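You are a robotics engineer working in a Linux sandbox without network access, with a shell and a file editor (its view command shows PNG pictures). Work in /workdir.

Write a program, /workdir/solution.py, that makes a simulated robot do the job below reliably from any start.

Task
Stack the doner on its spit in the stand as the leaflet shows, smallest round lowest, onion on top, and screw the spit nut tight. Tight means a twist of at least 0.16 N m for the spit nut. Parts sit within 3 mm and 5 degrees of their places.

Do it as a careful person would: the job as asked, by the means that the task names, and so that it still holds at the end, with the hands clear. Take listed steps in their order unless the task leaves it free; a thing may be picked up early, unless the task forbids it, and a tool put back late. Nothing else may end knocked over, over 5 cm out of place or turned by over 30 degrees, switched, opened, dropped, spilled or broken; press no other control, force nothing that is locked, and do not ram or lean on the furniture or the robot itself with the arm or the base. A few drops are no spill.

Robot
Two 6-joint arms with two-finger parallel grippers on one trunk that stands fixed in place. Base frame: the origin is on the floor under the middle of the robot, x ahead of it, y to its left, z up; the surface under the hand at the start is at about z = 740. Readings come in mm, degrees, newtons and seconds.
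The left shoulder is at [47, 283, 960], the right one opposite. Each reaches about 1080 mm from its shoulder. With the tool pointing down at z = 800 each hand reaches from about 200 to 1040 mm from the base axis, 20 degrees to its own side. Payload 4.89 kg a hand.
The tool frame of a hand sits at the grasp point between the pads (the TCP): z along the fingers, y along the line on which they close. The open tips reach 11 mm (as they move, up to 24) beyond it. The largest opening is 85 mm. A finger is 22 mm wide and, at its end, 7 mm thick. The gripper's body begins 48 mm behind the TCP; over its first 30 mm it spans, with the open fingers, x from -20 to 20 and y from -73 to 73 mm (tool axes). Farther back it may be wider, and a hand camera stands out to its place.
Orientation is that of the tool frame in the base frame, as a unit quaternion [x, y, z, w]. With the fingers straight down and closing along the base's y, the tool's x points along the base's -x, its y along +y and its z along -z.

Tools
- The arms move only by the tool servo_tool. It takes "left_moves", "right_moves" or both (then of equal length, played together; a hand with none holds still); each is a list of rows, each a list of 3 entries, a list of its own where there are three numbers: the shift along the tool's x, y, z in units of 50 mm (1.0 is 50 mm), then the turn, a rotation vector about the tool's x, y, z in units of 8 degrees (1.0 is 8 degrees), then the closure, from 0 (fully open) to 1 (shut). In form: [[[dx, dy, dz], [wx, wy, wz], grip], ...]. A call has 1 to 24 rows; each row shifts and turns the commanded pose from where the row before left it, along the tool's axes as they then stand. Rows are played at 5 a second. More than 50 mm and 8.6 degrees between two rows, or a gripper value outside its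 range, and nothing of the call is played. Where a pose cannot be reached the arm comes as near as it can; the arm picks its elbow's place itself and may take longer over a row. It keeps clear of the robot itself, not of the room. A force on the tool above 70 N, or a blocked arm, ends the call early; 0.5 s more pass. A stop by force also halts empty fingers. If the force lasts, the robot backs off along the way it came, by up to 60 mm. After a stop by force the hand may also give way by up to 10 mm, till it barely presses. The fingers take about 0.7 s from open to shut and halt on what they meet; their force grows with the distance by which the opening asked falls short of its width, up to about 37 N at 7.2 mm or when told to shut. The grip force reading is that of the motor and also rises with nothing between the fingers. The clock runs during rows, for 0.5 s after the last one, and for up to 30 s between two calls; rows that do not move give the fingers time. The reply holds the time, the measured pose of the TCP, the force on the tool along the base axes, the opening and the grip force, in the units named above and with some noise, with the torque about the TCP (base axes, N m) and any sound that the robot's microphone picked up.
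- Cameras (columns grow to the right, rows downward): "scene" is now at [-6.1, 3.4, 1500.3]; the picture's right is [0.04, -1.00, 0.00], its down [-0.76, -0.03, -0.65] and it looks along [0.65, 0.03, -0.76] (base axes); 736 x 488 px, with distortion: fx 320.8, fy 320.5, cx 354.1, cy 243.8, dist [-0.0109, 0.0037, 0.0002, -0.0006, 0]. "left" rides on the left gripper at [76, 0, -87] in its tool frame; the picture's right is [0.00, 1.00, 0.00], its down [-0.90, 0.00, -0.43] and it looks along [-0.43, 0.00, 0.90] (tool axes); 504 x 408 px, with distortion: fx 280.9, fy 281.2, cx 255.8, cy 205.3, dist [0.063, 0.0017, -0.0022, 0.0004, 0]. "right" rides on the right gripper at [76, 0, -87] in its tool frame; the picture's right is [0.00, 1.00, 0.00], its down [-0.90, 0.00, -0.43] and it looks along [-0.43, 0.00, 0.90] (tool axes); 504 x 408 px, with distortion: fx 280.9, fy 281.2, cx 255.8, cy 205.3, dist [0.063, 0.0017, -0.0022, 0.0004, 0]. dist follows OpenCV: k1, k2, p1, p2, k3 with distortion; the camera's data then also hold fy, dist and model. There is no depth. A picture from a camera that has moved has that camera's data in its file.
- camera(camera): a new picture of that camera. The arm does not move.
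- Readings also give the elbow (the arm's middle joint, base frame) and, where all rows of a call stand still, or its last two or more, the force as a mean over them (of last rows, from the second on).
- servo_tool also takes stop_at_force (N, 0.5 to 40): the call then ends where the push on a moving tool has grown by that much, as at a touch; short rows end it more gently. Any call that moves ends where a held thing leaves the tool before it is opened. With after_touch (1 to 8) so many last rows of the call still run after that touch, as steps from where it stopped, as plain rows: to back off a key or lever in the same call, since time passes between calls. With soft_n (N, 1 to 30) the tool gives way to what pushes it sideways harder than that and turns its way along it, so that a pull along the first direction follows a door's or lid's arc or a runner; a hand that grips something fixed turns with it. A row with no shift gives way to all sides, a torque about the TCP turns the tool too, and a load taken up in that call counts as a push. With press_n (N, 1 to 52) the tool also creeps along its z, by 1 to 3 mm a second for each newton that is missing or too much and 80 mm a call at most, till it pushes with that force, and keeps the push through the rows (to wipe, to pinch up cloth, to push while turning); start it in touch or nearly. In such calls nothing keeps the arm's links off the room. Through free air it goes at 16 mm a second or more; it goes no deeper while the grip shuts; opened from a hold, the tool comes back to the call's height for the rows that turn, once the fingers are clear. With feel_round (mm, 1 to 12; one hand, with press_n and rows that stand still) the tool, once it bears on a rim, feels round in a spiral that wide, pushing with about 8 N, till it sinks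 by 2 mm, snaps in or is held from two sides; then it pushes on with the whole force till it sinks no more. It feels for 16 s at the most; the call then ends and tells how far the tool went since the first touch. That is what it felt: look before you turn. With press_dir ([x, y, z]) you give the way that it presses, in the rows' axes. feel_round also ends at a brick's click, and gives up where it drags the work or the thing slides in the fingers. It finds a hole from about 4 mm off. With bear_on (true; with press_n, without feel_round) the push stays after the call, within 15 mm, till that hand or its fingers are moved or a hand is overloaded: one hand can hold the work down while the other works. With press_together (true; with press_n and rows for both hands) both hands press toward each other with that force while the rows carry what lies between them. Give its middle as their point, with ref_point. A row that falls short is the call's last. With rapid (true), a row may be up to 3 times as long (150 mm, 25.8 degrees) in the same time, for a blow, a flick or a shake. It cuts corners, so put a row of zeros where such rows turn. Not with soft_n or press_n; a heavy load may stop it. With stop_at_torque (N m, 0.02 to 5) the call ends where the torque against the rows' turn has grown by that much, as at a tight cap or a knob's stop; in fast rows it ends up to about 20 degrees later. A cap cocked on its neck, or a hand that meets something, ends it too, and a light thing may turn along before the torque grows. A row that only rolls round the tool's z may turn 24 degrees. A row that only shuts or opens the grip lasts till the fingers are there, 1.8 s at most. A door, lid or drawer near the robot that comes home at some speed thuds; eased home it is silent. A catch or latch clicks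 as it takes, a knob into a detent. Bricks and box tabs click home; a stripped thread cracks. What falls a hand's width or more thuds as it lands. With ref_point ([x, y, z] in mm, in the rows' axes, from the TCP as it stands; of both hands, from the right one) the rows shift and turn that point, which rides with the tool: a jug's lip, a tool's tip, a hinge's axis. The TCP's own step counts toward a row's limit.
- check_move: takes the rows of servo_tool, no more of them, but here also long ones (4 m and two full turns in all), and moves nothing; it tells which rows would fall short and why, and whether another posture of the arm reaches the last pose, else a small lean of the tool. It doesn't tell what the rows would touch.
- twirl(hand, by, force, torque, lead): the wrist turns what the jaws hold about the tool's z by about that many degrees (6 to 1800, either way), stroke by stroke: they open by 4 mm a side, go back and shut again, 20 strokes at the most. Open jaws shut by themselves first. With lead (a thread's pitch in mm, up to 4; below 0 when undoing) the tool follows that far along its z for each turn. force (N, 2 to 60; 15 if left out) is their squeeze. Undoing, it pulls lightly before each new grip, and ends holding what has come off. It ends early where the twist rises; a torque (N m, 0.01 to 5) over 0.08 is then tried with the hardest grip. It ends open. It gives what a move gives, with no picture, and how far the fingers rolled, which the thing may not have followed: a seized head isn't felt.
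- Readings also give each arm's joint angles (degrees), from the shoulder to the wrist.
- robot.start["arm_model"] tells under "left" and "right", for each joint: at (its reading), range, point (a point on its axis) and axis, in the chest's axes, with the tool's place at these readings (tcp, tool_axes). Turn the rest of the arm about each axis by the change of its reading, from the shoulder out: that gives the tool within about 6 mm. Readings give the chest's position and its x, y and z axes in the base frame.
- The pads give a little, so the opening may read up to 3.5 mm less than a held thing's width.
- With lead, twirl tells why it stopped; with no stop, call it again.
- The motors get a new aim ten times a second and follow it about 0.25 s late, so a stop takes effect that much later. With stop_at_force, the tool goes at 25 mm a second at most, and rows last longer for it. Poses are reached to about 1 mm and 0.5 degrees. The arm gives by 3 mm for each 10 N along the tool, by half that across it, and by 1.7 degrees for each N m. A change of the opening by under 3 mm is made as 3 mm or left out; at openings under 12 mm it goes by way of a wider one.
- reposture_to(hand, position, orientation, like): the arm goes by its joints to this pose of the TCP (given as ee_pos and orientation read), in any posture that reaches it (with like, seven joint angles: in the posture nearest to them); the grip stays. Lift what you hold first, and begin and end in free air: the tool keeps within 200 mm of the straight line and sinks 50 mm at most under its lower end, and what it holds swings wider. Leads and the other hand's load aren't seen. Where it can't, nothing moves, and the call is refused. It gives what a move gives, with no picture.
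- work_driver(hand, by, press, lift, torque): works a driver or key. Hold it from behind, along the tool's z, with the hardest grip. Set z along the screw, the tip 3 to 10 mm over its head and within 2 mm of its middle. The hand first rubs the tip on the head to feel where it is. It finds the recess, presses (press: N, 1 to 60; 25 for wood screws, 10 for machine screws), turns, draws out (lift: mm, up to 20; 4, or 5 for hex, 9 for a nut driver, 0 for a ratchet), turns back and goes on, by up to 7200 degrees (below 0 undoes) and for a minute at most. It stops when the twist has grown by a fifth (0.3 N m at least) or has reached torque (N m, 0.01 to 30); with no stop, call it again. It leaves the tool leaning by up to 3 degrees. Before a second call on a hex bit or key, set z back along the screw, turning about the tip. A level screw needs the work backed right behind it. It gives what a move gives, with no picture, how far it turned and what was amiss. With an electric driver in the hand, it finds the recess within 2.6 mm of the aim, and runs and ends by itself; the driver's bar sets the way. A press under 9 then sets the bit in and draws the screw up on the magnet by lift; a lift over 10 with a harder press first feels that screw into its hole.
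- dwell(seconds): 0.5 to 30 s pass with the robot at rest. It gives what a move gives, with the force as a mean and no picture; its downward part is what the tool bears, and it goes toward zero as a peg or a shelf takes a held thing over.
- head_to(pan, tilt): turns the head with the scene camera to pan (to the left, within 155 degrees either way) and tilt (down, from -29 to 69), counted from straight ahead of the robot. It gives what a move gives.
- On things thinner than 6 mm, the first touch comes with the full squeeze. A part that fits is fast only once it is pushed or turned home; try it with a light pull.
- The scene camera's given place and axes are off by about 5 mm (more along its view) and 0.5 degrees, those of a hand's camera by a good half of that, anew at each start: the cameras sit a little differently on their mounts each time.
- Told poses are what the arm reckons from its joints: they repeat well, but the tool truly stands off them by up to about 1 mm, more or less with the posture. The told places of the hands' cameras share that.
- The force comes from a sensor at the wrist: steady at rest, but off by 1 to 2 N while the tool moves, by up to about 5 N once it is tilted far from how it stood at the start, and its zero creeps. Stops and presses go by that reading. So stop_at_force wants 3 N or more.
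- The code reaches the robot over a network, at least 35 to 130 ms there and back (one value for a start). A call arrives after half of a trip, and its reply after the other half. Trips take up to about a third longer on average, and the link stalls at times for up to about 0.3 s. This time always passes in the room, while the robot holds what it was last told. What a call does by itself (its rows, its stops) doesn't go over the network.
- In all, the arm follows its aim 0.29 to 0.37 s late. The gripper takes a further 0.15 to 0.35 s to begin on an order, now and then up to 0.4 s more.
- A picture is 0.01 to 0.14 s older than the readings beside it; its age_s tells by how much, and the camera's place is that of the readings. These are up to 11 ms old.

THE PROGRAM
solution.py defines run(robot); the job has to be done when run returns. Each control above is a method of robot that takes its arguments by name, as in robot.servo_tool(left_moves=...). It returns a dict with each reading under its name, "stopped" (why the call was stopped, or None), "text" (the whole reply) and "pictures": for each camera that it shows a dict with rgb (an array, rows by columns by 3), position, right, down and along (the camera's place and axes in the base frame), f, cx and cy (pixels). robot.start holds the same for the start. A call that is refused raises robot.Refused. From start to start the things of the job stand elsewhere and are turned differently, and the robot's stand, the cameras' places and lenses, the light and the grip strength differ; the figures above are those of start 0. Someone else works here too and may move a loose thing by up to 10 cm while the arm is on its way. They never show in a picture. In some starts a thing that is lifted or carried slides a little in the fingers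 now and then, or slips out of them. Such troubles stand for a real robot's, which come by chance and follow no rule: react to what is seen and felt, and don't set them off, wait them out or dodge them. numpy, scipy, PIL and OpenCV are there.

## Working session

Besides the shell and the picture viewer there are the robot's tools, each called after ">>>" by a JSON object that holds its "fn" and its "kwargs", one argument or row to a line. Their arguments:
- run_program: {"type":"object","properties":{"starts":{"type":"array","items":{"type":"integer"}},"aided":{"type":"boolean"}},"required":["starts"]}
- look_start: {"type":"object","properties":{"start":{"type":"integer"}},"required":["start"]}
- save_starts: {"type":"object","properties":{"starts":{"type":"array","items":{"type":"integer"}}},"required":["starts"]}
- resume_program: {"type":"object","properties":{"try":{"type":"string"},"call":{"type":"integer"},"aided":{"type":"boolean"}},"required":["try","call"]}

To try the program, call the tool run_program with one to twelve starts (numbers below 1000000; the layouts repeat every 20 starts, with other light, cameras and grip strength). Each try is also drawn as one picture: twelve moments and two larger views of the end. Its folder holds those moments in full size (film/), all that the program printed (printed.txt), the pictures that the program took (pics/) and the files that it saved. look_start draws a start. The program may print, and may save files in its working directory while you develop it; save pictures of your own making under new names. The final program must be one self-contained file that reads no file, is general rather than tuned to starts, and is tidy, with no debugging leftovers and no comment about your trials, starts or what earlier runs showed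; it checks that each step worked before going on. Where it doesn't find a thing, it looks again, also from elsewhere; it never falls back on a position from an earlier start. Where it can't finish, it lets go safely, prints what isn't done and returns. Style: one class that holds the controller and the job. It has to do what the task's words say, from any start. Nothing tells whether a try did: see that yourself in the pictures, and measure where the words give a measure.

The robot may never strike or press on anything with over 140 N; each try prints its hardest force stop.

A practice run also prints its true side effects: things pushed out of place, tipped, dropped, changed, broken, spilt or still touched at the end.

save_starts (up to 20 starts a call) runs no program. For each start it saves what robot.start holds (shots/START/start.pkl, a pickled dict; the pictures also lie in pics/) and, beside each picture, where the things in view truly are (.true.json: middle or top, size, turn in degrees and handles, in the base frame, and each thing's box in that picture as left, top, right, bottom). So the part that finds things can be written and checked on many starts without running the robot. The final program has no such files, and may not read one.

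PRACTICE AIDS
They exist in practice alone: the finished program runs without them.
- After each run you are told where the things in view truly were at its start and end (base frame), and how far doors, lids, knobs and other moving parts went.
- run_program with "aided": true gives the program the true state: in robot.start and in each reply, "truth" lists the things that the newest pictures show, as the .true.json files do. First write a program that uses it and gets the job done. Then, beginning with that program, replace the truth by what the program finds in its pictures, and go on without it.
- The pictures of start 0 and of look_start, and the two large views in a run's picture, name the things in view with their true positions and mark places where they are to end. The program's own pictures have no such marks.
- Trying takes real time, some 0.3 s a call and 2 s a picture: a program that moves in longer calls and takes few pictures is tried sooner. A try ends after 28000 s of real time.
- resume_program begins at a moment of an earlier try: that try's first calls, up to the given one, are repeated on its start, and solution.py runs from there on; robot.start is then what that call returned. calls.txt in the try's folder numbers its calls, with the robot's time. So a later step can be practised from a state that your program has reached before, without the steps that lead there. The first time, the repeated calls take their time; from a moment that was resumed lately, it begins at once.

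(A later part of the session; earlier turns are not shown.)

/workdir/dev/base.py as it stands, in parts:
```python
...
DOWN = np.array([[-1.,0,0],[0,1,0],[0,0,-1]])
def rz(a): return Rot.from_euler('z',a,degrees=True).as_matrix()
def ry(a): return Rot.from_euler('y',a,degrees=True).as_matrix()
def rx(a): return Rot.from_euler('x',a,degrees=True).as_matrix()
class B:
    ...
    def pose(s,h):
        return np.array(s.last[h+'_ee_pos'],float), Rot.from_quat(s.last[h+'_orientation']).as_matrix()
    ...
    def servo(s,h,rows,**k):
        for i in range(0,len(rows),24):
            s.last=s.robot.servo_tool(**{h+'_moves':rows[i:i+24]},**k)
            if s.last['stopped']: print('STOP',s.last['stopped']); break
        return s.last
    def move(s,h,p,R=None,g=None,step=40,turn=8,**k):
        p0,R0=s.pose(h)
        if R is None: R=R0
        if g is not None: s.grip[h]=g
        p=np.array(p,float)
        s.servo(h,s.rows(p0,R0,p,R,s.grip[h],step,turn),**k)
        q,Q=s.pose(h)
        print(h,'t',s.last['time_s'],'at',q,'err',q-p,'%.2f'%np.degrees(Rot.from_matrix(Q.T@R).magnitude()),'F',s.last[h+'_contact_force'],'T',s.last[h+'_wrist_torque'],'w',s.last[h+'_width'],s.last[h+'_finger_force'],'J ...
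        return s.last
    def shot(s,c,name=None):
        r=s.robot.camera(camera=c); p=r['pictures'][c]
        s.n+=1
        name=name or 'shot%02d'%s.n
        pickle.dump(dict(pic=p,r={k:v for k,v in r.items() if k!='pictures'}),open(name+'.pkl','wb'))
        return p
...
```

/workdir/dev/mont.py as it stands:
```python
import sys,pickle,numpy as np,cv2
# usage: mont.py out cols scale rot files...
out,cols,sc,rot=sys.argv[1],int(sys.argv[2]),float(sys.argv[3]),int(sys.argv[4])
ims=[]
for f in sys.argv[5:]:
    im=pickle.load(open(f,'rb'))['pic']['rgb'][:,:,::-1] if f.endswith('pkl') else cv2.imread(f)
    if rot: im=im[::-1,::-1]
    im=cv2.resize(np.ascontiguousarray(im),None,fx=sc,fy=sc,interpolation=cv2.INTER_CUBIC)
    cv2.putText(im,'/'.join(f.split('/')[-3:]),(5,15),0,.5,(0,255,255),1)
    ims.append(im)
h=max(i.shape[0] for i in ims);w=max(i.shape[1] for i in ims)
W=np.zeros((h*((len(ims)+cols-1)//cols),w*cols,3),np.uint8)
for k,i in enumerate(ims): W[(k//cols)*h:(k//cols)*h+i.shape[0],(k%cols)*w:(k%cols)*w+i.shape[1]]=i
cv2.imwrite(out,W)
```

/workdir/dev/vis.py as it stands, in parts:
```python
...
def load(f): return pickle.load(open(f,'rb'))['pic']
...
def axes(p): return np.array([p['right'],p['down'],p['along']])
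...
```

```bash
cd /workdir; cat > dev/clear.py <<'E'
import numpy as np
from scipy.spatial import ConvexHull
def outline(w):
    # half-width vs. tool z (2F-85 linkage), TCP at z=0
    y=50.2-(85.4-w)/2; a=np.arcsin((y-13.2)/57.5); z=60.9+57.5*np.cos(a)
    d=np.radians(40.06)-a
    cj=np.array([30.6+31.5*np.cos(d)+3.76*np.sin(d),54.9+31.5*np.sin(d)-3.76*np.cos(d)])
    fo=np.array([y+18,z-6.5]); tip=np.array([w/2+7.5,z+44.5]); mid=np.array([w/2+14,z+14])
    P=[tip,mid,fo+[5,3],fo+[6,0],cj+[7,2],cj+[6,-5],[37.5,40],[37.5,-40]]
    P=np.array(P);P[:,1]-=138.4
    return P
def clearance(r,theta,phi,depth,w,neigh,th=22):
    # round radius r, centre z=745+r. tool approach theta from vertical; TCP at angle phi, depth inside rim
    c=np.array([0,745+r]); t=c+(r-depth)*np.array([-np.sin(np.radians(phi)),np.cos(np.radians(phi))])
    z=np.array([np.sin(np.radians(theta)),-np.cos(np.radians(theta))]);x=np.array([z[1],-z[0]])
    P=outline(w); S=np.arange(P[0,1],-170,-1.); Y=np.interp(-S,-P[:,1],P[:,0])
    best=1e9
    for rn in neigh:
        for xo in(-14,0,14):
            q=t+S[:,None]*z+xo*x; dr=np.linalg.norm(q-[0,745+rn],axis=1)-rn; dy=51-Y
            d=np.where((dr>0)&(dy>0),np.hypot(dr,dy),np.maximum(dr,dy)); best=min(best,d.min())
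    low=min((t+P[0,1]*z+s*11*x)[1] for s in(-1,1))
    return best,low
if __name__=='__main__':
    np.set_printoptions(precision=1,suppress=True)
    print(outline(32),outline(14))
    for name,r,w,ng in(('slamb',44,32,(68,62)),('plate',50,18,(68,)),('schick',50,32,(74,)),('mlamb',56,32,(74,))):
        for depth in(0,4,8):
            print(name,depth,[ (th,ph,'%.1f %.0f'%clearance(r,th,ph,depth,w,ng)) for th,ph in((0,0),(30,30),(45,45),(55,55),(60,60),(70,70),(45,60),(55,70))])
E
cd dev; python3 clear.py
```

```text
[[  23.5   23.6]
 [  30.    -6.9]
 [  46.5  -24.4]
 [  47.5  -27.4]
 [  66.8  -69.1]
 [  65.8  -76.1]
 [  37.5  -98.4]
 [  37.5 -178.4]] [[  14.5   24.5]
 [  21.    -6. ]
 [  37.5  -23.5]
 [  38.5  -26.5]
 [  64.5  -64.7]
 [  63.5  -71.7]
 [  37.5  -98.4]
 [  37.5 -178.4]]
slamb 0 [(0, 0, '-3.9 809'), (30, 30, '-3.0 801'), (45, 45, '-1.6 796'), (55, 55, '-0.7 792'), (60, 60, '-0.2 790'), (70, 70, '1.4 786'), (45, 60, '-1.6 787'), (55, 70, '-0.6 782')]
slamb 4 [(0, 0, '-5.3 805'), (30, 30, '-4.3 798'), (45, 45, '-3.0 793'), (55, 55, '-2.1 789'), (60, 60, '-1.2 788'), (70, 70, '-0.2 784'), (45, 60, '-3.0 785'), (55, 70, '-1.7 780')]
slamb 8 [(0, 0, '-6.6 801'), (30, 30, '-5.3 794'), (45, 45, '-4.4 790'), (55, 55, '-3.1 787'), (60, 60, '-2.5 786'), (70, 70, '-1.2 783'), (45, 60, '-4.4 783'), (55, 70, '-3.0 779')]
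plate 0 [(0, 0, '3.9 821'), (30, 30, '5.3 812'), (45, 45, '6.7 805'), (55, 55, '8.0 801'), (60, 60, '8.7 798'), (70, 70, '10.2 793'), (45, 60, '6.3 795'), (55, 70, '7.8 789')]
plate 4 [(0, 0, '1.8 817'), (30, 30, '3.2 808'), (45, 45, '4.6 802'), (55, 55, '5.8 798'), (60, 60, '6.6 796'), (70, 70, '8.1 792'), (45, 60, '4.2 793'), (55, 70, '5.6 788')]
plate 8 [(0, 0, '-0.2 813'), (30, 30, '1.1 805'), (45, 45, '2.5 800'), (55, 55, '3.7 796'), (60, 60, '4.4 794'), (70, 70, '6.0 791'), (45, 60, '2.0 791'), (55, 70, '3.5 786')]
schick 0 [(0, 0, '-3.9 821'), (30, 30, '-3.0 812'), (45, 45, '-1.6 806'), (55, 55, '-0.7 801'), (60, 60, '-0.2 799'), (70, 70, '1.4 794'), (45, 60, '-1.6 796'), (55, 70, '-0.6 790')]
schick 4 [(0, 0, '-5.3 817'), (30, 30, '-4.3 809'), (45, 45, '-3.0 803'), (55, 55, '-2.1 799'), (60, 60, '-1.3 797'), (70, 70, '-0.2 792'), (45, 60, '-3.0 794'), (55, 70, '-1.7 788')]
schick 8 [(0, 0, '-6.6 813'), (30, 30, '-5.3 805'), (45, 45, '-4.4 800'), (55, 55, '-3.1 797'), (60, 60, '-2.5 795'), (70, 70, '-1.3 791'), (45, 60, '-4.4 792'), (55, 70, '-3.0 787')]
mlamb 0 [(0, 0, '-0.2 833'), (30, 30, '0.7 824'), (45, 45, '1.8 816'), (55, 55, '2.8 811'), (60, 60, '3.4 808'), (70, 70, '4.4 802'), (45, 60, '1.5 805'), (55, 70, '2.7 798')]
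mlamb 4 [(0, 0, '-1.6 829'), (30, 30, '-0.7 820'), (45, 45, '0.3 813'), (55, 55, '1.2 808'), (60, 60, '1.7 806'), (70, 70, '2.9 800'), (45, 60, '-0.1 803'), (55, 70, '1.0 796')]
mlamb 8 [(0, 0, '-2.6 825'), (30, 30, '-2.0 817'), (45, 45, '-1.1 810'), (55, 55, '-0.2 806'), (60, 60, '0.3 804'), (70, 70, '1.2 799'), (45, 60, '-1.1 801'), (55, 70, '-0.3 795')]
```

```bash
cd /workdir; cat >> dev/base.py <<'E'
def frame(truth):
    T={t['name']:np.array(t['centre']) for t in truth}
    d=T['medium chicken round']-T['small chicken round']; yaw=np.degrees(np.arctan2(-d[0],d[1]))
    o=T['doner spit']+rz(yaw)@np.array([182,10,-28.])
    return T,o,yaw
def tool(head,theta,roll=0): return rz(head)@ry(-theta)@DOWN@rz(roll)
E
cat dev/base.py > solution.py; cat >> solution.py <<'E'
def run(robot):
    b=B(robot)
    T,o,yaw=frame(robot.start['truth']); Z=rz(yaw)
    def still(h,n=2):
        b.servo(h,[[[0,0,0],[0,0,0],b.grip[h]]]*n)
    b.move('left',[450,480,1080],DOWN)
    still('left'); print('after still',b.pose('left')[0]); still('left'); print('after still',b.pose('left')[0])
    b.move('right',[450,-480,1080],DOWN)
    still('right'); print('after still',b.pose('right')[0]); b.last=robot.dwell(seconds=1); print('after dwell',b.pose('right')[0])
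    b.shot('scene','scene')
    for h,sg in(('left',1),('right',-1)):
        b.move(h,o+Z@[-100,0,300],tool(yaw,0))
        for k,(head,th,dist,back) in enumerate([(0,-10,140,20),(70,-10,140,20),(-70,-10,140,20),(0,25,130,10),(-60*sg,30,130,10),(0,-10,240,20)]):
            R=tool(yaw+head,th)
            cam=o+[0,0,10]-(R@np.array([-.4295,0,.903]))*(dist+110)+Rot.from_euler('z',yaw+head,degrees=True).apply([back,0,0])
            b.move(h,cam-R@np.array([76,0,-87]),R); still(h); b.shot(h,h+'_cal%d'%k)
        b.move(h,o+Z@[-100,0,300],tool(yaw,0))
        p=o+Z@[-120,sg*280,300]
        b.move(h,p,tool(yaw,0))
        b.move(h,p,tool(yaw,60))
        J=list(b.last[h+'_joint angles']); J[4]-=180; J[5]=-90; J[6]=0
        R=tool(yaw,60,180)
        try:
            b.last=robot.reposture_to(hand=h,position=list(p),orientation=list(Rot.from_matrix(R).as_quat()),like=J)
            print(b.last['text'])
        except robot.Refused as e: print('refused',e); continue
        b.move(h,o+Z@[-130,sg*280,230],tool(yaw,45,180)); still(h); b.shot(h,h+'_rack0')
        y=(307 if sg>0 else -325)
        b.move(h,o+Z@[-150,y,90],tool(yaw,75,180),g=1-32/85); still(h); b.shot(h,h+'_rack1')
        b.move(h,o+Z@[-150,y,200],tool(yaw,75,180),g=0)
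        b.move(h,o+Z@[-150,sg*60,200],tool(yaw-sg*30,60,180)); still(h); b.shot(h,h+'_flip')
        b.move(h,o+Z@[-45,sg*20,260],tool(yaw-sg*30,90,180+90)); still(h); b.shot(h,h+'_flip1')
        b.move(h,o+Z@[-45,sg*20,100],tool(yaw-sg*30,90,180+90)); still(h); b.shot(h,h+'_flip2'); b.shot('scene',h+'_scene')
        b.move(h,o+Z@[-45,sg*20,260])
        b.move(h,o+Z@[-130,sg*400,260],tool(yaw,60,180))
E
```

```text
(no output)
```

>>> {"fn": "run_program", "kwargs": {
  "starts": [3],
  "aided": true
}}

```text
start 3: the program ran to its end; ended at 131 s after 91 calls; force stops 0; side effects: none; picture: runs/004_start3/film.png
truly, at the start (base frame, mm): doner spit middle [498.0, -2.0, 768.0], turned 90.0 degrees; spit plate middle [647.0, 191.0, 795.0], turned 0.0 degrees; small lamb round middle [647.0, 315.0, 789.0], turned 0.0 degrees; small chicken round middle [649.0, -317.0, 795.0], turned 0.0 degrees; medium lamb round middle [648.0, -193.0, 801.0], turned 0.0 degrees; medium chicken round middle [647.0, 377.0, 807.0], turned 0.0 degrees; large lamb round middle [647.0, 253.0, 813.0], turned 0.0 degrees; large chicken round middle [649.0, -255.0, 819.0], turned 0.0 degrees; cored onion half middle [525.0, -369.0, 753.0], turned 94.0 degrees; spit nut middle [579.0, -134.0, 754.0], turned -151.0 degrees; leaflet middle [923.0, -1.0, 873.0], turned -71.0 degrees
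truly, at the end (base frame, mm): doner spit middle [498.0, -2.0, 768.0], turned 90.0 degrees; spit plate middle [647.0, 191.0, 795.0], turned 0.0 degrees; small lamb round middle [647.0, 315.0, 789.0], turned 0.0 degrees; small chicken round middle [649.0, -317.0, 795.0], turned 0.0 degrees; medium lamb round middle [648.0, -193.0, 801.0], turned 0.0 degrees; medium chicken round middle [647.0, 377.0, 807.0], turned 0.0 degrees; large lamb round middle [647.0, 253.0, 813.0], turned 0.0 degrees; large chicken round middle [649.0, -255.0, 819.0], turned 0.0 degrees; cored onion half middle [525.0, -369.0, 753.0], turned 94.0 degrees; spit nut middle [579.0, -134.0, 754.0], turned -151.0 degrees
9.6] err [ 0.13  0.06 -0.4 ] 0.28 F [0.8, -0.2, 0.3] T [0.04, 0.11, -0.01] w 85.2 0.2 J [28.1, 24.3, 0.0, 75.3, 99.5, 90.2, 28.0]
right t 100.6 at [ 561.2 -271.8 1039.2] err [ 0.42  0.02 -0.8 ] 0.37 F [0.7, 0.2, 0.6] T [-0.03, 0.1, 0.01] w 85.2 0.0 J [1.4, 3.7, 0.0, 101.6, 105.1, 89.6, 1.3]
right t 102.9 at [ 561.4 -271.8 1040.3] err [0.62 0.02 0.3 ] 0.58 F [1.7, 0.0, 1.0] T [0.09, 0.23, 0.01] w 85.2 0.0 J [2.3, 1.0, 0.0, 141.2, 202.2, 91.4, 0.9]
time_s: 108.1
left_ee_pos: [549.3, 407.8, 999.9]
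left_orientation: [0.866, 0.002, 0.5, 0.002]
left_contact_force: [1.1, -2.3, 2.3]
left_wrist_torque: [0.12, 0.4, 0.26]
left_width: 85.2
left_finger_force: 0.1
left_joint angles: [-26.1, -6.7, 0.0, 123.6, -5.9, -67.5, -13.6]
left_elbow: [18.1, 392.1, 1382.1]
right_ee_pos: [560.5, -272.5, 1040.2]
right_orientation: [0.866, 0.0, 0.5, 0.0]
right_contact_force: [1.4, 1.2, 0.6]
right_wrist_torque: [0.02, 0.15, -0.14]
right_width: 85.2
right_finger_force: 0.1
right_joint angles: [2.7, -2.7, 0.0, 113.1, -9.6, -92.3, 1.3]
right_elbow: [40.0, -414.1, 1384.9]
chest position: [-0.1, 0.1, 960.1]
chest axes: [[1.0, 0.0, 0.0], [0.0, 1.0, 0.0], [0.0, 0.0, 1.0]]
head pan, tilt: [-1.5, 48.2]
right t 109.2 at [ 550.7 -271.   969.8] err [-0.08  0.85 -0.2 ] 0.37 F [2.0, 0.2, 0.5] T [0.06, 0.24, 0.01] w 85.2 0.0 J [2.4, 5.8, 0.0, 110.1, -19.0, -91.3, 1.4]
right t 112.5 at [ 531.8 -317.5  830.7] err [ 0.89 -0.59  0.7 ] 0.26 F [1.1, 0.0, -0.2] T [0.12, 0.0, 0.01] w 32.4 0.1 J [-7.8, 18.0, 0.0, 144.7, 57.4, -82.4, -2.3]
right t 115.7 at [ 530.1 -316.7  939.4] err [-0.81  0.21 -0.6 ] 0.35 F [1.5, 0.4, 0.0] T [0.11, 0.02, -0.05] w 85.2 0.0 J [-8.0, -3.0, 0.0, 139.9, 31.7, -82.1, -1.8]
right t 117.8 at [530.5 -52.1 939.7] err [ 0.36 -0.19 -0.3 ] 0.25 F [0.5, 0.3, 0.6] T [0.04, 0.11, 0.0] w 85.2 0.0 J [22.2, 13.3, 0.0, 111.9, 4.9, -83.3, -4.2]
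right t 122.1 at [ 635.3  -11.9 1000.2] err [ 0.27 -0.29  0.2 ] 0.30 F [-0.2, -0.3, 0.1] T [0.1, 0.02, 0.01] w 85.2 0.0 J [21.4, 20.7, 0.0, 110.6, 41.6, -81.4, 90.0]
right t 124.9 at [634.3 -11.  839.8] err [-0.73  0.61 -0.2 ] 0.30 F [0.8, -0.6, 0.3] T [0.09, 0.05, 0.15] w 85.2 0.0 J [21.5, 39.0, 0.0, 114.1, 62.9, -81.5, 90.1]
right t 127.7 at [ 634.9  -11.6 1000.6] err [-0.13  0.01  0.6 ] 0.16 F [1.4, -0.3, 0.2] T [0.11, 0.02, 0.11] w 85.2 0.1 J [21.5, 20.5, 0.0, 110.3, 40.5, -81.5, 90.0]
right t 130.8 at [ 552.5 -392.3  998.5] err [ 1.38 -0.45 -1.5 ] 0.20 F [1.3, 0.2, 0.8] T [0.08, 0.18, -0.03] w 85.2 0.1 J [-22.8, -6.2, 0.0, 123.2, -5.0, -70.1, -11.9]
```

```bash
cd /workdir; R=runs/004_start3; grep -E "^(left t|after|right t)" $R/printed.txt | cut -c1-190 | head -32; python3 dev/mont.py v/a.png 4 0.8 0 $R/left_{cal0,cal1,cal3,cal4,rack0,rack1,flip,flip2}.pkl  $R/right_{rack0,rack1,flip1,flip2}.pkl
```

```text
left t 2.3 at [ 449.6  479.2 1080.2] err [-0.4 -0.8  0.2] 0.26 F [0.1, -0.7, -0.7] T [0.09, 0.04, -0.01] w 85.2 0.0 J [-28.6, -16.3, 0.0, 113.0, 96.8, 89.8, -28.6]
after still [ 449.9  479.1 1080.3]
after still [ 449.9  479.1 1080.4]
right t 6.7 at [ 449.8 -480.7 1079.6] err [-0.2 -0.7 -0.4] 0.26 F [0.2, 0.5, 0.1] T [-0.08, 0.04, -0.01] w 85.2 0.0 J [-28.8, -16.2, 0.0, 113.0, 96.8, 89.8, -28.8]
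after still [ 450.1 -480.5 1079.7]
after dwell [ 450.1 -480.5 1079.7]
left t 12.7 at [ 580.     8.3 1039.5] err [ 0.03  0.06 -0.5 ] 0.28 F [0.4, -0.1, -0.1] T [-0.02, 0.11, 0.0] w 85.2 0.1 J [26.8, 22.8, 0.0, 77.5, 100.2, 90.1, 26.7]
left t 14.4 at [693.    9.1 892.2] err [-0.17  0.54  0.11] 0.27 F [0.2, -0.1, 0.5] T [-0.02, 0.05, 0.0] w 85.2 0.0 J [21.5, 45.6, 0.0, 60.9, 97.2, 86.2, 21.3]
left t 18.1 at [684.1  21.1 892.4] err [-0.35  0.16  0.31] 0.34 F [0.7, 0.8, -0.2] T [-0.12, 0.11, -0.01] w 85.2 0.0 J [18.9, 38.4, 0.0, 76.0, 114.2, 80.1, 89.3]
left t 23.6 at [684.5  -4.4 892.3] err [-0.02 -0.54  0.21] 0.18 F [0.6, -1.2, 0.5] T [0.15, 0.1, 0.0] w 85.2 0.0 J [26.2, 45.7, 0.0, 61.1, 99.4, 96.8, -43.2]
left t 27.7 at [611.3   9.  856.4] err [0.69 0.68 0.28] 0.39 F [1.5, -0.5, 0.6] T [0.04, 0.24, 0.01] w 85.2 0.1 J [29.7, 32.3, 0.0, 103.6, 158.1, 101.8, 27.4]
left t 31.2 at [640.1  75.7 849.6] err [-0.52 -0.53  0.8 ] 0.15 F [0.8, 3.0, 1.0] T [-0.31, 0.15, -0.15] w 85.2 0.0 J [11.3, 30.3, 0.0, 110.3, 161.4, 68.0, -44.4]
left t 34.9 at [666.7   8.7 988.6] err [0.15 0.21 0.12] 0.11 F [0.4, 0.7, -1.1] T [-0.1, 0.1, 0.01] w 85.2 0.0 J [22.3, 39.1, 0.0, 57.7, 87.6, 86.1, 22.1]
left t 37.4 at [ 579.6    8.1 1039.9] err [-0.37 -0.14 -0.1 ] 0.26 F [1.1, -0.2, -0.3] T [0.03, 0.19, -0.01] w 85.2 0.0 J [26.7, 22.6, 0.0, 77.9, 100.7, 90.0, 26.9]
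left t 39.7 at [ 557.7  288.2 1041.2] err [-1.46  0.02  1.2 ] 0.26 F [0.3, 0.0, 0.4] T [0.02, 0.06, -0.02] w 85.2 0.0 J [-0.4, 2.4, 0.0, 102.6, 105.1, 89.8, -0.3]
left t 42.1 at [ 559.5  287.9 1040. ] err [ 0.34 -0.28  0.  ] 0.39 F [1.0, -2.0, 1.7] T [0.1, 0.31, 0.24] w 85.2 0.0 J [0.0, -0.1, 0.0, 142.3, 202.1, 90.4, -0.2]
left t 48.3 at [549.1 287.2 970. ] err [-0.06 -0.95  0.  ] 0.33 F [1.1, -1.6, 1.4] T [0.13, 0.29, 0.16] w 85.2 0.1 J [0.1, 4.8, 0.0, 111.2, -18.7, -90.4, 0.0]
left t 51.6 at [529.7 315.1 829.4] err [ 0.61  0.01 -0.6 ] 0.39 F [1.9, -1.6, 3.0] T [0.01, 0.51, 0.23] w 31.9 0.1 J [-7.1, 18.2, 0.0, 144.9, 58.0, -83.2, -1.4]
left t 54.8 at [528.4 314.8 939.9] err [-0.69 -0.29 -0.1 ] 0.32 F [1.3, -1.7, 2.7] T [-0.03, 0.46, 0.23] w 85.2 0.0 J [-7.0, -3.1, 0.0, 139.9, 31.9, -83.5, -1.9]
left t 56.9 at [528.8  68.2 940. ] err [-1.    0.11  0.  ] 0.31 F [0.9, 1.5, 1.6] T [-0.06, 0.31, -0.25] w 85.2 0.1 J [20.0, 11.8, 0.0, 113.7, 4.9, -81.3, -5.0]
left t 61.1 at [ 635.2   28.1 1000.1] err [ 0.29 -0.29  0.1 ] 0.33 F [0.9, 2.1, 3.7] T [0.18, 0.54, -0.3] w 85.2 0.0 J [19.5, 19.6, 0.0, 112.3, 42.1, -79.6, -90.2]
left t 64.0 at [634.8  28.5 839.4] err [-0.11  0.11 -0.6 ] 0.29 F [1.3, 1.7, 4.2] T [0.25, 0.57, -0.29] w 85.2 0.0 J [19.4, 38.6, 0.0, 115.9, 64.9, -79.5, -90.1]
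left t 67.0 at [ 635.3   28.3 1000.1] err [ 0.39 -0.09  0.1 ] 0.16 F [0.7, 1.8, 4.3] T [0.22, 0.58, -0.27] w 85.2 0.1 J [19.5, 19.5, 0.0, 112.2, 41.9, -79.6, -90.1]
left t 70.5 at [549.1 408.2 999.9] err [ 0.28  0.05 -0.1 ] 0.34 F [1.4, -2.1, 2.3] T [0.08, 0.41, 0.24] w 85.2 0.0 J [-26.3, -6.7, 0.0, 123.6, -5.9, -67.4, -13.7]
right t 73.8 at [ 580.2    7.8 1040.3] err [ 0.23 -0.44  0.3 ] 0.20 F [1.1, 0.1, 0.2] T [-0.02, 0.14, 0.01] w 85.2 0.1 J [28.0, 24.1, 0.0, 75.4, 99.5, 90.1, 28.0]
right t 75.5 at [693.5   8.7 892.8] err [0.33 0.14 0.71] 0.37 F [0.4, -0.3, 0.4] T [0.01, 0.02, -0.01] w 85.2 0.0 J [22.7, 47.1, 0.0, 58.0, 95.8, 85.9, 22.2]
right t 79.3 at [684.9  21.7 892.2] err [0.45 0.76 0.11] 0.25 F [0.4, -1.0, 0.8] T [0.16, 0.03, -0.02] w 85.2 0.1 J [27.4, 47.3, 0.0, 58.3, 98.1, 96.9, -42.6]
right t 84.8 at [683.9  -4.  892.1] err [-0.62 -0.14  0.01] 0.51 F [0.1, 0.8, 0.3] T [-0.13, 0.02, 0.01] w 85.2 0.0 J [20.1, 39.6, 0.0, 73.9, 113.3, 80.1, 90.3]
right t 88.7 at [610.9   7.9 856.4] err [ 0.29 -0.42  0.28] 0.64 F [1.2, 1.1, 0.3] T [-0.08, 0.17, -0.04] w 85.2 0.1 J [31.0, 33.4, 0.0, 101.8, 157.5, 102.2, 28.3]
right t 92.1 at [640.8 -59.  849. ] err [-0.21  0.41  0.2 ] 0.28 F [0.6, 0.8, 0.1] T [-0.08, 0.1, 0.01] w 85.2 0.1 J [12.9, 31.3, 0.0, 109.0, 161.9, 68.6, -43.1]
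right t 95.8 at [666.4   8.9 988.6] err [-0.15  0.41  0.12] 0.24 F [0.5, -0.3, 0.1] T [0.03, 0.06, -0.02] w 85.2 0.1 J [23.6, 40.8, 0.0, 54.8, 86.3, 86.2, 23.2]
right t 98.3 at [ 580.1    8.3 1039.6] err [ 0.13  0.06 -0.4 ] 0.28 F [0.8, -0.2, 0.3] T [0.04, 0.11, -0.01] w 85.2 0.2 J [28.1, 24.3, 0.0, 75.3, 99.5, 90.2, 28.0]
```

View /workdir/v/a.png

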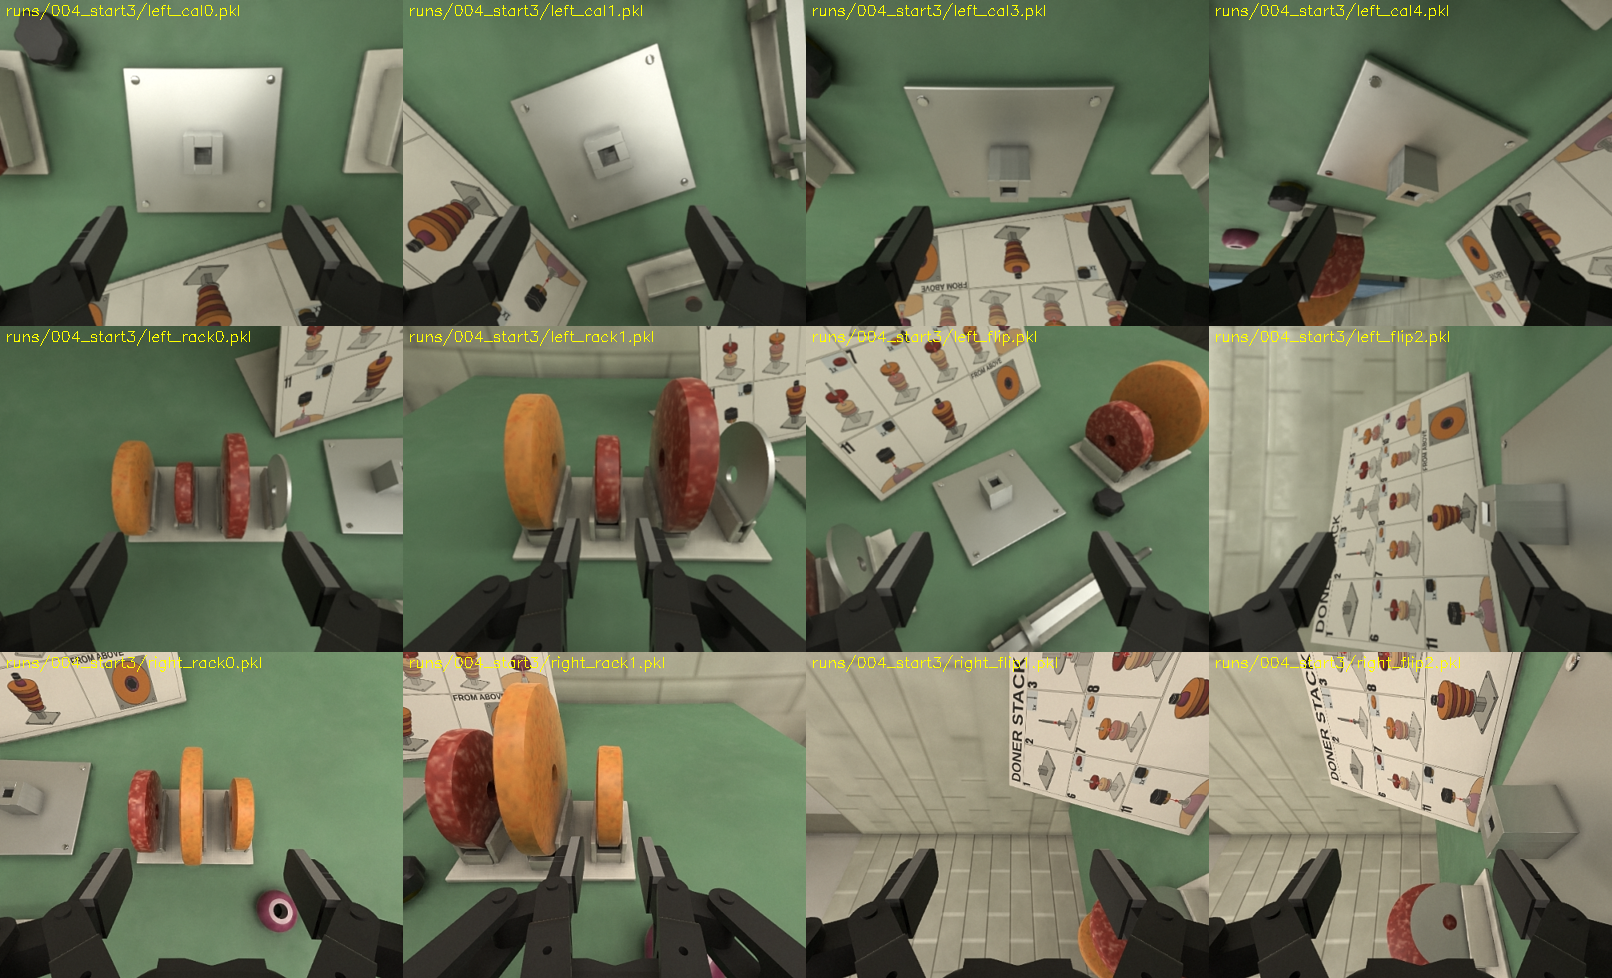

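```bash
cd /workdir; cat > dev/fit.py <<'E'
import numpy as np, cv2, pickle
from types import SimpleNamespace
from scipy.optimize import least_squares
from scipy.ndimage import map_coordinates
from scipy.spatial.transform import Rotation as Rot
np.set_printoptions(precision=2, suppress=True, linewidth=200)
def rot(v): return Rot.from_rotvec(v,degrees=True).as_matrix()
def rz(a): return rot([0,0,a])
def mkview(p,mount=np.zeros(6)):
    v=SimpleNamespace(rgb=p['rgb'].astype(np.float32),told=(np.array(p['position'],float),np.array([p['right'],p['down'],p['along']],float)),f=np.array([p['f'],p.get('fy',p['f'])]),c=np.array([p['cx'],p['cy']]),dist=np.array(p['dist'],float))
    return remount(v,mount)
def remount(v,m):
    v.pos=v.told[0]+m[:3]@v.told[1]; v.axes=rot(m[3:]).T@v.told[1]; return v
def project(v,P):
    c=(np.asarray(P,float)-v.pos)@v.axes.T
    z=np.maximum(c[...,2],1e-3); x,y=c[...,0]/z,c[...,1]/z
    k1,k2,p1,p2,k3=v.dist; r=np.minimum(x*x+y*y,4); k=1+r*(k1+r*(k2+r*k3))
    return np.stack([x*k+2*p1*x*y+p2*(r+2*x*x),y*k+p1*(r+2*y*y)+2*p2*x*y],-1)*v.f+v.c
def box(lo,hi): return np.array([[x,y,z] for x in(lo[0],hi[0]) for y in(lo[1],hi[1]) for z in(lo[2],hi[2])],float)
def lathe(prof,n=60):
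    a=np.arange(n)*2*np.pi/n
    return np.concatenate([np.c_[r*np.cos(a),r*np.sin(a),np.full(n,z)] for r,z in prof])
def hull(v,W):
    c=(W-v.pos)@v.axes.T
    return cv2.convexHull((1000*c[:,:2]/np.maximum(c[:,2:],1)).astype(np.float32),returnPoints=False)[:,0]
def outline(v,V,p,R,gap=3.):
    """points on the outline in the solid's frame, and outward image normals"""
    i=hull(v,V@R.T+p); A=V[i]; B=np.roll(A,-1,0)
    L=np.linalg.norm(project(v,B@R.T+p)-project(v,A@R.T+p),axis=1); L=np.minimum(L,800); s=np.r_[0,np.cumsum(L)]
    t=np.arange(gap/2,s[-1],gap); k=np.searchsorted(s,t)-1; w=((t-s[k])/L[k])[:,None]
    P=A[k]+(B[k]-A[k])*w
    uv=project(v,P@R.T+p); d=project(v,(P+(B[k]-A[k])*.01)@R.T+p)-uv; d/=np.linalg.norm(d,axis=1)[:,None]+1e-12
    return P,uv,np.c_[d[:,1],-d[:,0]]
def edges(img,uv,n,reach):
    t=np.arange(-reach-2,reach+2.01,.5)
    q=uv[:,None]+t[None,:,None]*n[:,None]
    prof=cv2.remap(img,q[...,0].astype(np.float32),q[...,1].astype(np.float32),cv2.INTER_LINEAR,borderMode=cv2.BORDER_REPLICATE)
    g=prof[:,:-4]-prof[:,4:]
    g=np.linalg.norm(g,axis=2) if g.ndim==3 else g
    t=t[2:-2]
    k=np.argmax((g*np.exp(-.5*(t/(reach*1.2))**2))[:,2:-2],1)+2; r=np.arange(len(k))
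    for _ in range(2): k=np.clip(k+(g[r,k+1]>g[r,k])-(g[r,k-1]>g[r,k]).astype(int),1,len(t)-2)
    a,b,c=g[r,k-1],g[r,k],g[r,k+1]
    return t[k]+.5*np.clip((a-c)/(2*np.minimum(a-2*b+c,-1e-6)),-1,1),b
E
cat > dev/cal1.py <<'E'
from fit import *
import sys
R='../runs/004_start3/'
for h in('left','right'):
  for feat in('gr','rgb'):
   for names in (['cal%d'%k for k in range(6)],['cal%d'%k for k in range(6)]+['flip'],['cal1','cal2','cal4']):
    vs=[mkview(pickle.load(open(R+h+'_'+n+'.pkl','rb'))['pic']) for n in names]
    for v in vs:
        v.F=cv2.GaussianBlur(v.rgb[...,0]-v.rgb[...,1] if feat=='gr' else v.rgb,(0,0),.7)
    x=np.r_[680,8,740,0,np.zeros(6),80,4]
    for reach in(8,5,3,2,2):
        obs=[]
        for v in vs:
            remount(v,x[4:10]); P,uv,n=outline(v,box([-1,-1,0],[1,1,1])*[x[10],x[10],x[11]],x[:3],rz(x[3]))
            off,s=edges(v.F,uv,n,reach); ok=(s>4)&(uv[:,1]<250)|((abs(uv[:,0]-256)<80)&(s>4))
            obs.append((P[ok]/[x[10],x[10],x[11]],(uv+off[:,None]*n)[ok],n[ok]))
        def res(x):
            out=[((project(remount(v,x[4:10]),(P*[x[10],x[10],x[11]])@rz(x[3]).T+x[:3])-q)*n).sum(1) for v,(P,q,n) in zip(vs,obs)]
            return np.concatenate(out+[x[4:7]/3,x[7:10]/.3]+([(x[10:]-[80,4])*100] if len(names)==3 else []))
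        r=least_squares(res,x,loss='soft_l1',f_scale=.5); x=r.x
    k=0;per=[]
    for o in obs: per.append(np.median(abs(r.fun[k:k+len(o[0])])));k+=len(o[0])
    print(h,feat,len(names),x,np.array(per))
E
cd dev; python3 cal1.py
```

```text
left gr 6 [677.54   7.52 747.24  -0.08   0.59  -1.52  -4.74   0.02   0.05   0.33  80.68   0.13] [0.15 0.11 0.15 0.15 0.18 0.14]
left gr 7 [677.51   7.49 746.95  -0.16   0.53  -1.73  -3.74   0.03   0.04   0.41  80.49   0.25] [0.16 0.13 0.2  0.14 0.16 0.16 0.16]
left gr 3 [677.51   7.53 744.83   0.08   1.6   -4.51  -4.31  -0.66  -0.14   0.1   80.     4.  ] [0.17 0.27 0.4 ]
left rgb 6 [677.65   7.48 746.32  -0.06   0.8   -2.32  -2.23  -0.09   0.01   0.3   79.36   0.78] [0.11 0.1  0.21 0.12 0.24 0.17]
left rgb 7 [677.6    7.45 746.26  -0.15   0.81  -2.44  -2.12  -0.09  -0.01   0.39  79.41   0.57] [0.11 0.12 0.23 0.14 0.22 0.18 0.15]
left rgb 3 [677.59   7.49 744.41  -0.47   3.46  -4.76  -5.78  -0.72  -0.56   0.57  80.     4.  ] [0.2  0.17 0.33]
right gr 6 [677.92   7.35 747.16   0.16  -1.49   2.39  -7.01   0.17   0.17  -0.26  80.3    1.11] [0.13 0.1  0.15 0.15 0.14 0.19]
right gr 7 [677.91   7.4  747.18   0.31  -1.55   2.24  -5.6    0.19   0.21  -0.41  79.99   0.68] [0.14 0.11 0.17 0.16 0.16 0.17 0.11]
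right gr 3 [677.84   7.46 745.23  -0.14  -1.72   0.84  -7.27  -0.2    0.17   0.09  80.     4.  ] [0.18 0.15 0.24]
right rgb 6 [678.09   7.28 746.33   0.19  -1.8    1.5   -3.47   0.08   0.23  -0.28  78.9    1.35] [0.13 0.1  0.2  0.14 0.21 0.12]
right rgb 7 [678.07   7.3  746.29   0.31  -2.     1.45  -3.73   0.07   0.28  -0.38  79.02   1.3 ] [0.12 0.1  0.19 0.15 0.21 0.14 0.1 ]
right rgb 3 [677.97   7.33 744.91   0.03  -2.95   1.03  -8.3   -0.16   0.43  -0.03  80.     4.  ] [0.15 0.18 0.23]
```

```bash
cd /workdir/dev; cat > z.py <<'E'
from fit import *
R='../runs/004_start3/'
def crop(f,x0,y0,w,h,s):
    im=pickle.load(open(R+f+'.pkl','rb'))['pic']['rgb'][y0:y0+h,x0:x0+w,::-1]
    return cv2.resize(np.ascontiguousarray(im),None,fx=s,fy=s,interpolation=cv2.INTER_CUBIC)
def g(im): return (255*(im/255.)**.5).astype(np.uint8)
W=np.vstack([np.hstack([crop('right_cal3',110,65,50,40,8),crop('right_cal4',200,20,50,40,8),crop('right_cal0',235,160,50,40,8)]),np.hstack([g(crop('right_cal5',70,235,100,100,4)),g(crop('right_cal5',350,235,100,100,4)),g(crop('left_rack1',160,230,100,100,4))])])
cv2.imwrite('../v/a.png',W)
E
python3 z.py
```

```text
(no output)
```

View /workdir/v/a.png

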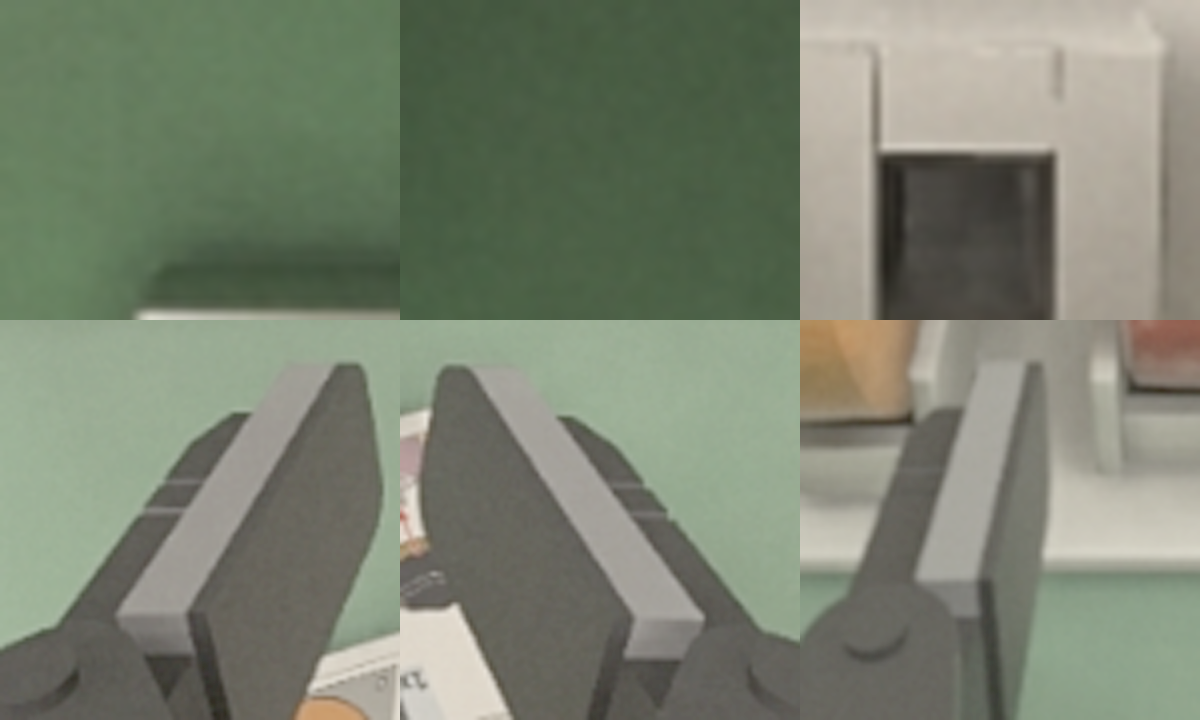

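```bash
cd /workdir/dev; cat > cal2.py <<'E'
from fit import *
def padlines(w,d=(0,0,0,0)):
    tip=11+d[0]; hw=11+d[1]; y=w/2+d[2]; t=7.5+d[3]
    P=[];D=[]
    for s in(-1,1):
        for a,b in(([-7,y,tip],[7,y,tip]),([-hw,y,-18],[-hw,y,6]),([hw,y+2,tip],[hw,y+6,tip]),([hw,y+t,3],[hw,y+t,9])):
            a=np.array(a,float)*[1,s,1];b=np.array(b,float)*[1,s,1]
            k=np.linspace(0,1,max(4,int(np.linalg.norm(b-a)/1.2)))[:,None] if 0 else np.linspace(0,1,8)[:,None]
            P.append(a+(b-a)*k);D.append(np.tile((b-a)/np.linalg.norm(b-a),(8,1)))
    return np.concatenate(P),np.concatenate(D)
def fitfinger(pic,r,h,d,show=None):
    v=mkview(pic); v.F=cv2.GaussianBlur(v.rgb,(0,0),.7)
    p=np.array(r[h+'_ee_pos']);R=Rot.from_quat(r[h+'_orientation']).as_matrix()
    P,D=padlines(85.2,d); W=P@R.T+p; T=D@R.T
    def nrm(v):
        uv=project(v,W); t=project(v,W+T*.1)-uv; t/=np.linalg.norm(t,axis=1)[:,None]; return uv,np.c_[t[:,1],-t[:,0]]
    gray=np.log(cv2.GaussianBlur(v.rgb.mean(2),(0,0),1)+10); gx=cv2.Sobel(gray,cv2.CV_32F,1,0);gy=cv2.Sobel(gray,cv2.CV_32F,0,1)
    uv,n=nrm(v); cen=np.repeat(project(v,np.array([[0,-46,-5],[0,46,-5]])@R.T+p),32,0); sg=np.sign(((uv-cen)*n).sum(1))
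    best=(-1e9,None)
    for a in np.arange(-7,7.1,.5):
      for b in np.arange(-7,7.1,.5):
        for c in np.arange(-7,7.1,1):
            m=np.array([a,b,c,0,0,0]); v.pos=v.told[0]+m[:3]@v.told[1]; q=np.rint(project(v,W)).astype(int)
            s=np.clip(sg*(gx[q[:,1],q[:,0]]*n[:,0]+gy[q[:,1],q[:,0]]*n[:,1]),-1,1.).sum()
            if s>best[0]: best=(s,m)
    m=best[1]
    for reach in(2.5,2,1.5):
        uv,n=nrm(remount(v,m)); off,s=edges(v.F,uv,n,reach); q=uv+off[:,None]*n
        rr=least_squares(lambda t:((project(remount(v,np.r_[t,0,0,m[5]]),W)-q)*n).sum(1),m[:3],loss='soft_l1',f_scale=.3); m=np.r_[rr.x,0,0,0]
    return m,rr.fun.reshape(2,4,8),best[0]
if __name__=='__main__':
    M=[];E=[]
    for s in range(20):
        r=pickle.load(open(f'../shots/{s}/start.pkl','rb'))
        for h in('left','right'):
            m,e,sc=fitfinger(r['pictures'][h],r,h,(0,0,0,0)); M.append(m);E.append(np.median(e,axis=2)); 
            if s in(3,): print(s,h,m[:3],sc,np.median(e,axis=2).ravel())
    M=np.array(M);print(M[:,:3].mean(0),M[:,:3].std(0),np.median(E,axis=0),np.std(E,axis=0)); print(np.linalg.norm(M[:,:3],axis=1))
E
time python3 cal2.py
```

```text
3 left [ 0.18 -3.38 -1.39] 45.98814559537832 [ 0.2  -1.72 -0.12  0.03 -0.94  1.7   0.63  0.04]
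3 right [-0.98  0.08 -3.95] 51.088473111564866 [ 0.9  -1.64  0.02 -0.03 -0.61  1.6   1.18  0.01]
[ 0.18 -1.62  0.34] [1.8  1.96 3.32] [[ 0.92 -1.69 -0.38 -0.04]
 [-1.04  1.76  0.15  0.04]] [[0.39 0.41 0.45 0.08]
 [0.37 0.41 0.47 0.13]]
[7.9  4.34 5.79 6.03 5.01 6.3  3.66 4.07 4.32 2.63 2.57 5.5  6.82 5.59 3.19 3.35 3.04 3.72 1.69 1.69 2.22 1.64 1.9  3.44 5.55 5.89 1.96 6.6  4.23 2.49 1.95 7.99 6.07 4.01 5.3  1.75 3.75 6.4  4.46
 3.5 ]
real	0m21.441s
user	0m20.889s
sys	0m0.171s
```

```bash
cd /workdir; cat >> dev/base.py <<'E'
def still(b,h,n=2): return b.servo(h,[[[0,0,0],[0,0,0],b.grip[h]]]*n)
def fine(b,h,p,R=None,**k):
    b.move(h,p,R,**k); return b.move(h,p,R)
def gripto(b,h,w):
    b.grip[h]=float(np.clip(1-w/85,0,1)); r=still(b,h,3); print('grip',h,w,r[h+'_width'],r[h+'_finger_force'],r[h+'_contact_force'],r[h+'_wrist_torque'],r['stopped'])
def flip(b,h,p,R,sgn=-1):
    J=list(b.last[h+'_joint angles']); J[4]+=180*sgn; J[5]=90*sgn; J[6]=0
    b.last=b.robot.reposture_to(hand=h,position=list(p),orientation=list(Rot.from_matrix(R).as_quat()),like=J)
    print('flip',b.last[h+'_joint angles'])
def tr(r,name):
    for t in r.get('truth',[]):
        if name in t['name']: print('   TRUTH',t)
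E
cat dev/base.py > solution.py; cat >> solution.py <<'E'
def run(robot):
    b=B(robot)
    T,o,yaw=frame(robot.start['truth']); Z=rz(yaw); o=np.array([677.8,7.4,740])
    b.move('right',o+Z@[-130,-300,300],tool(yaw,50))
    flip(b,'right',o+Z@[-130,-400,300],tool(yaw,60,180))
    h='left'
    be=30
    R=Z@rx(be)@rz(-90)@DOWN
    print(R)
    sp=T['doner spit']
    g=sp-R[:,2]*12
    b.move(h,g-R[:,2]*80+[0,0,150],R,g=1-40/85)
    fine(b,h,g-R[:,2]*60,R); b.shot(h,'spit_pre')
    fine(b,h,g,R); gripto(b,h,0); b.shot(h,'spit_grasp')
    b.move(h,g+[0,0,40],R,step=15); print(robot.dwell(seconds=.5)['left_contact_force']); b.shot(h,'spit_lift')
    b.move(h,g+[0,0,200],R,step=25)
    R2=Z@rx(-90)@Z.T@R
    foot=o+[0,0,50+25]
    p=foot+[0,0,117]-R2[:,2]*12
    b.move(h,p+[0,0,40],R2,step=25,turn=6); fine(b,h,p,R2); b.shot(h,'spit_over'); tr(b.robot.camera(camera='scene'),'spit')
    b.move('right',o+Z@[-130,-60,200],tool(yaw+15,75,180))
    b.move('right',o+Z@[-110,-20,90],tool(yaw+10,85,180)); b.shot('right','spit_side')
    fine(b,h,p-[0,0,20],R2); b.shot(h,'spit_over2'); b.shot('right','spit_side2')
    for k in range(7):
        r=b.move(h,p-[0,0,28+k*7],R2,stop_at_force=8)
        if r['stopped']: break
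    b.shot(h,'spit_in'); b.shot('right','spit_side3')
    gripto(b,h,40); tr(b.robot.camera(camera='scene'),'spit')
    q=b.pose(h)[0]
    b.move(h,q-R2[:,2]*60); b.shot(h,'spit_done');b.shot('right','spit_side4')
    b.move('right',o+Z@[-130,-60,200],tool(yaw+15,75,180))
    b.move('right',o+Z@[-130,-400,300],tool(yaw,60,180))
    b.move(h,o+Z@[-100,200,320]);b.move(h,o+Z@[-130,300,300],tool(yaw,50))
    flip(b,h,o+Z@[-130,300,300],tool(yaw,60,180))
E
```

```text
(no output)
```

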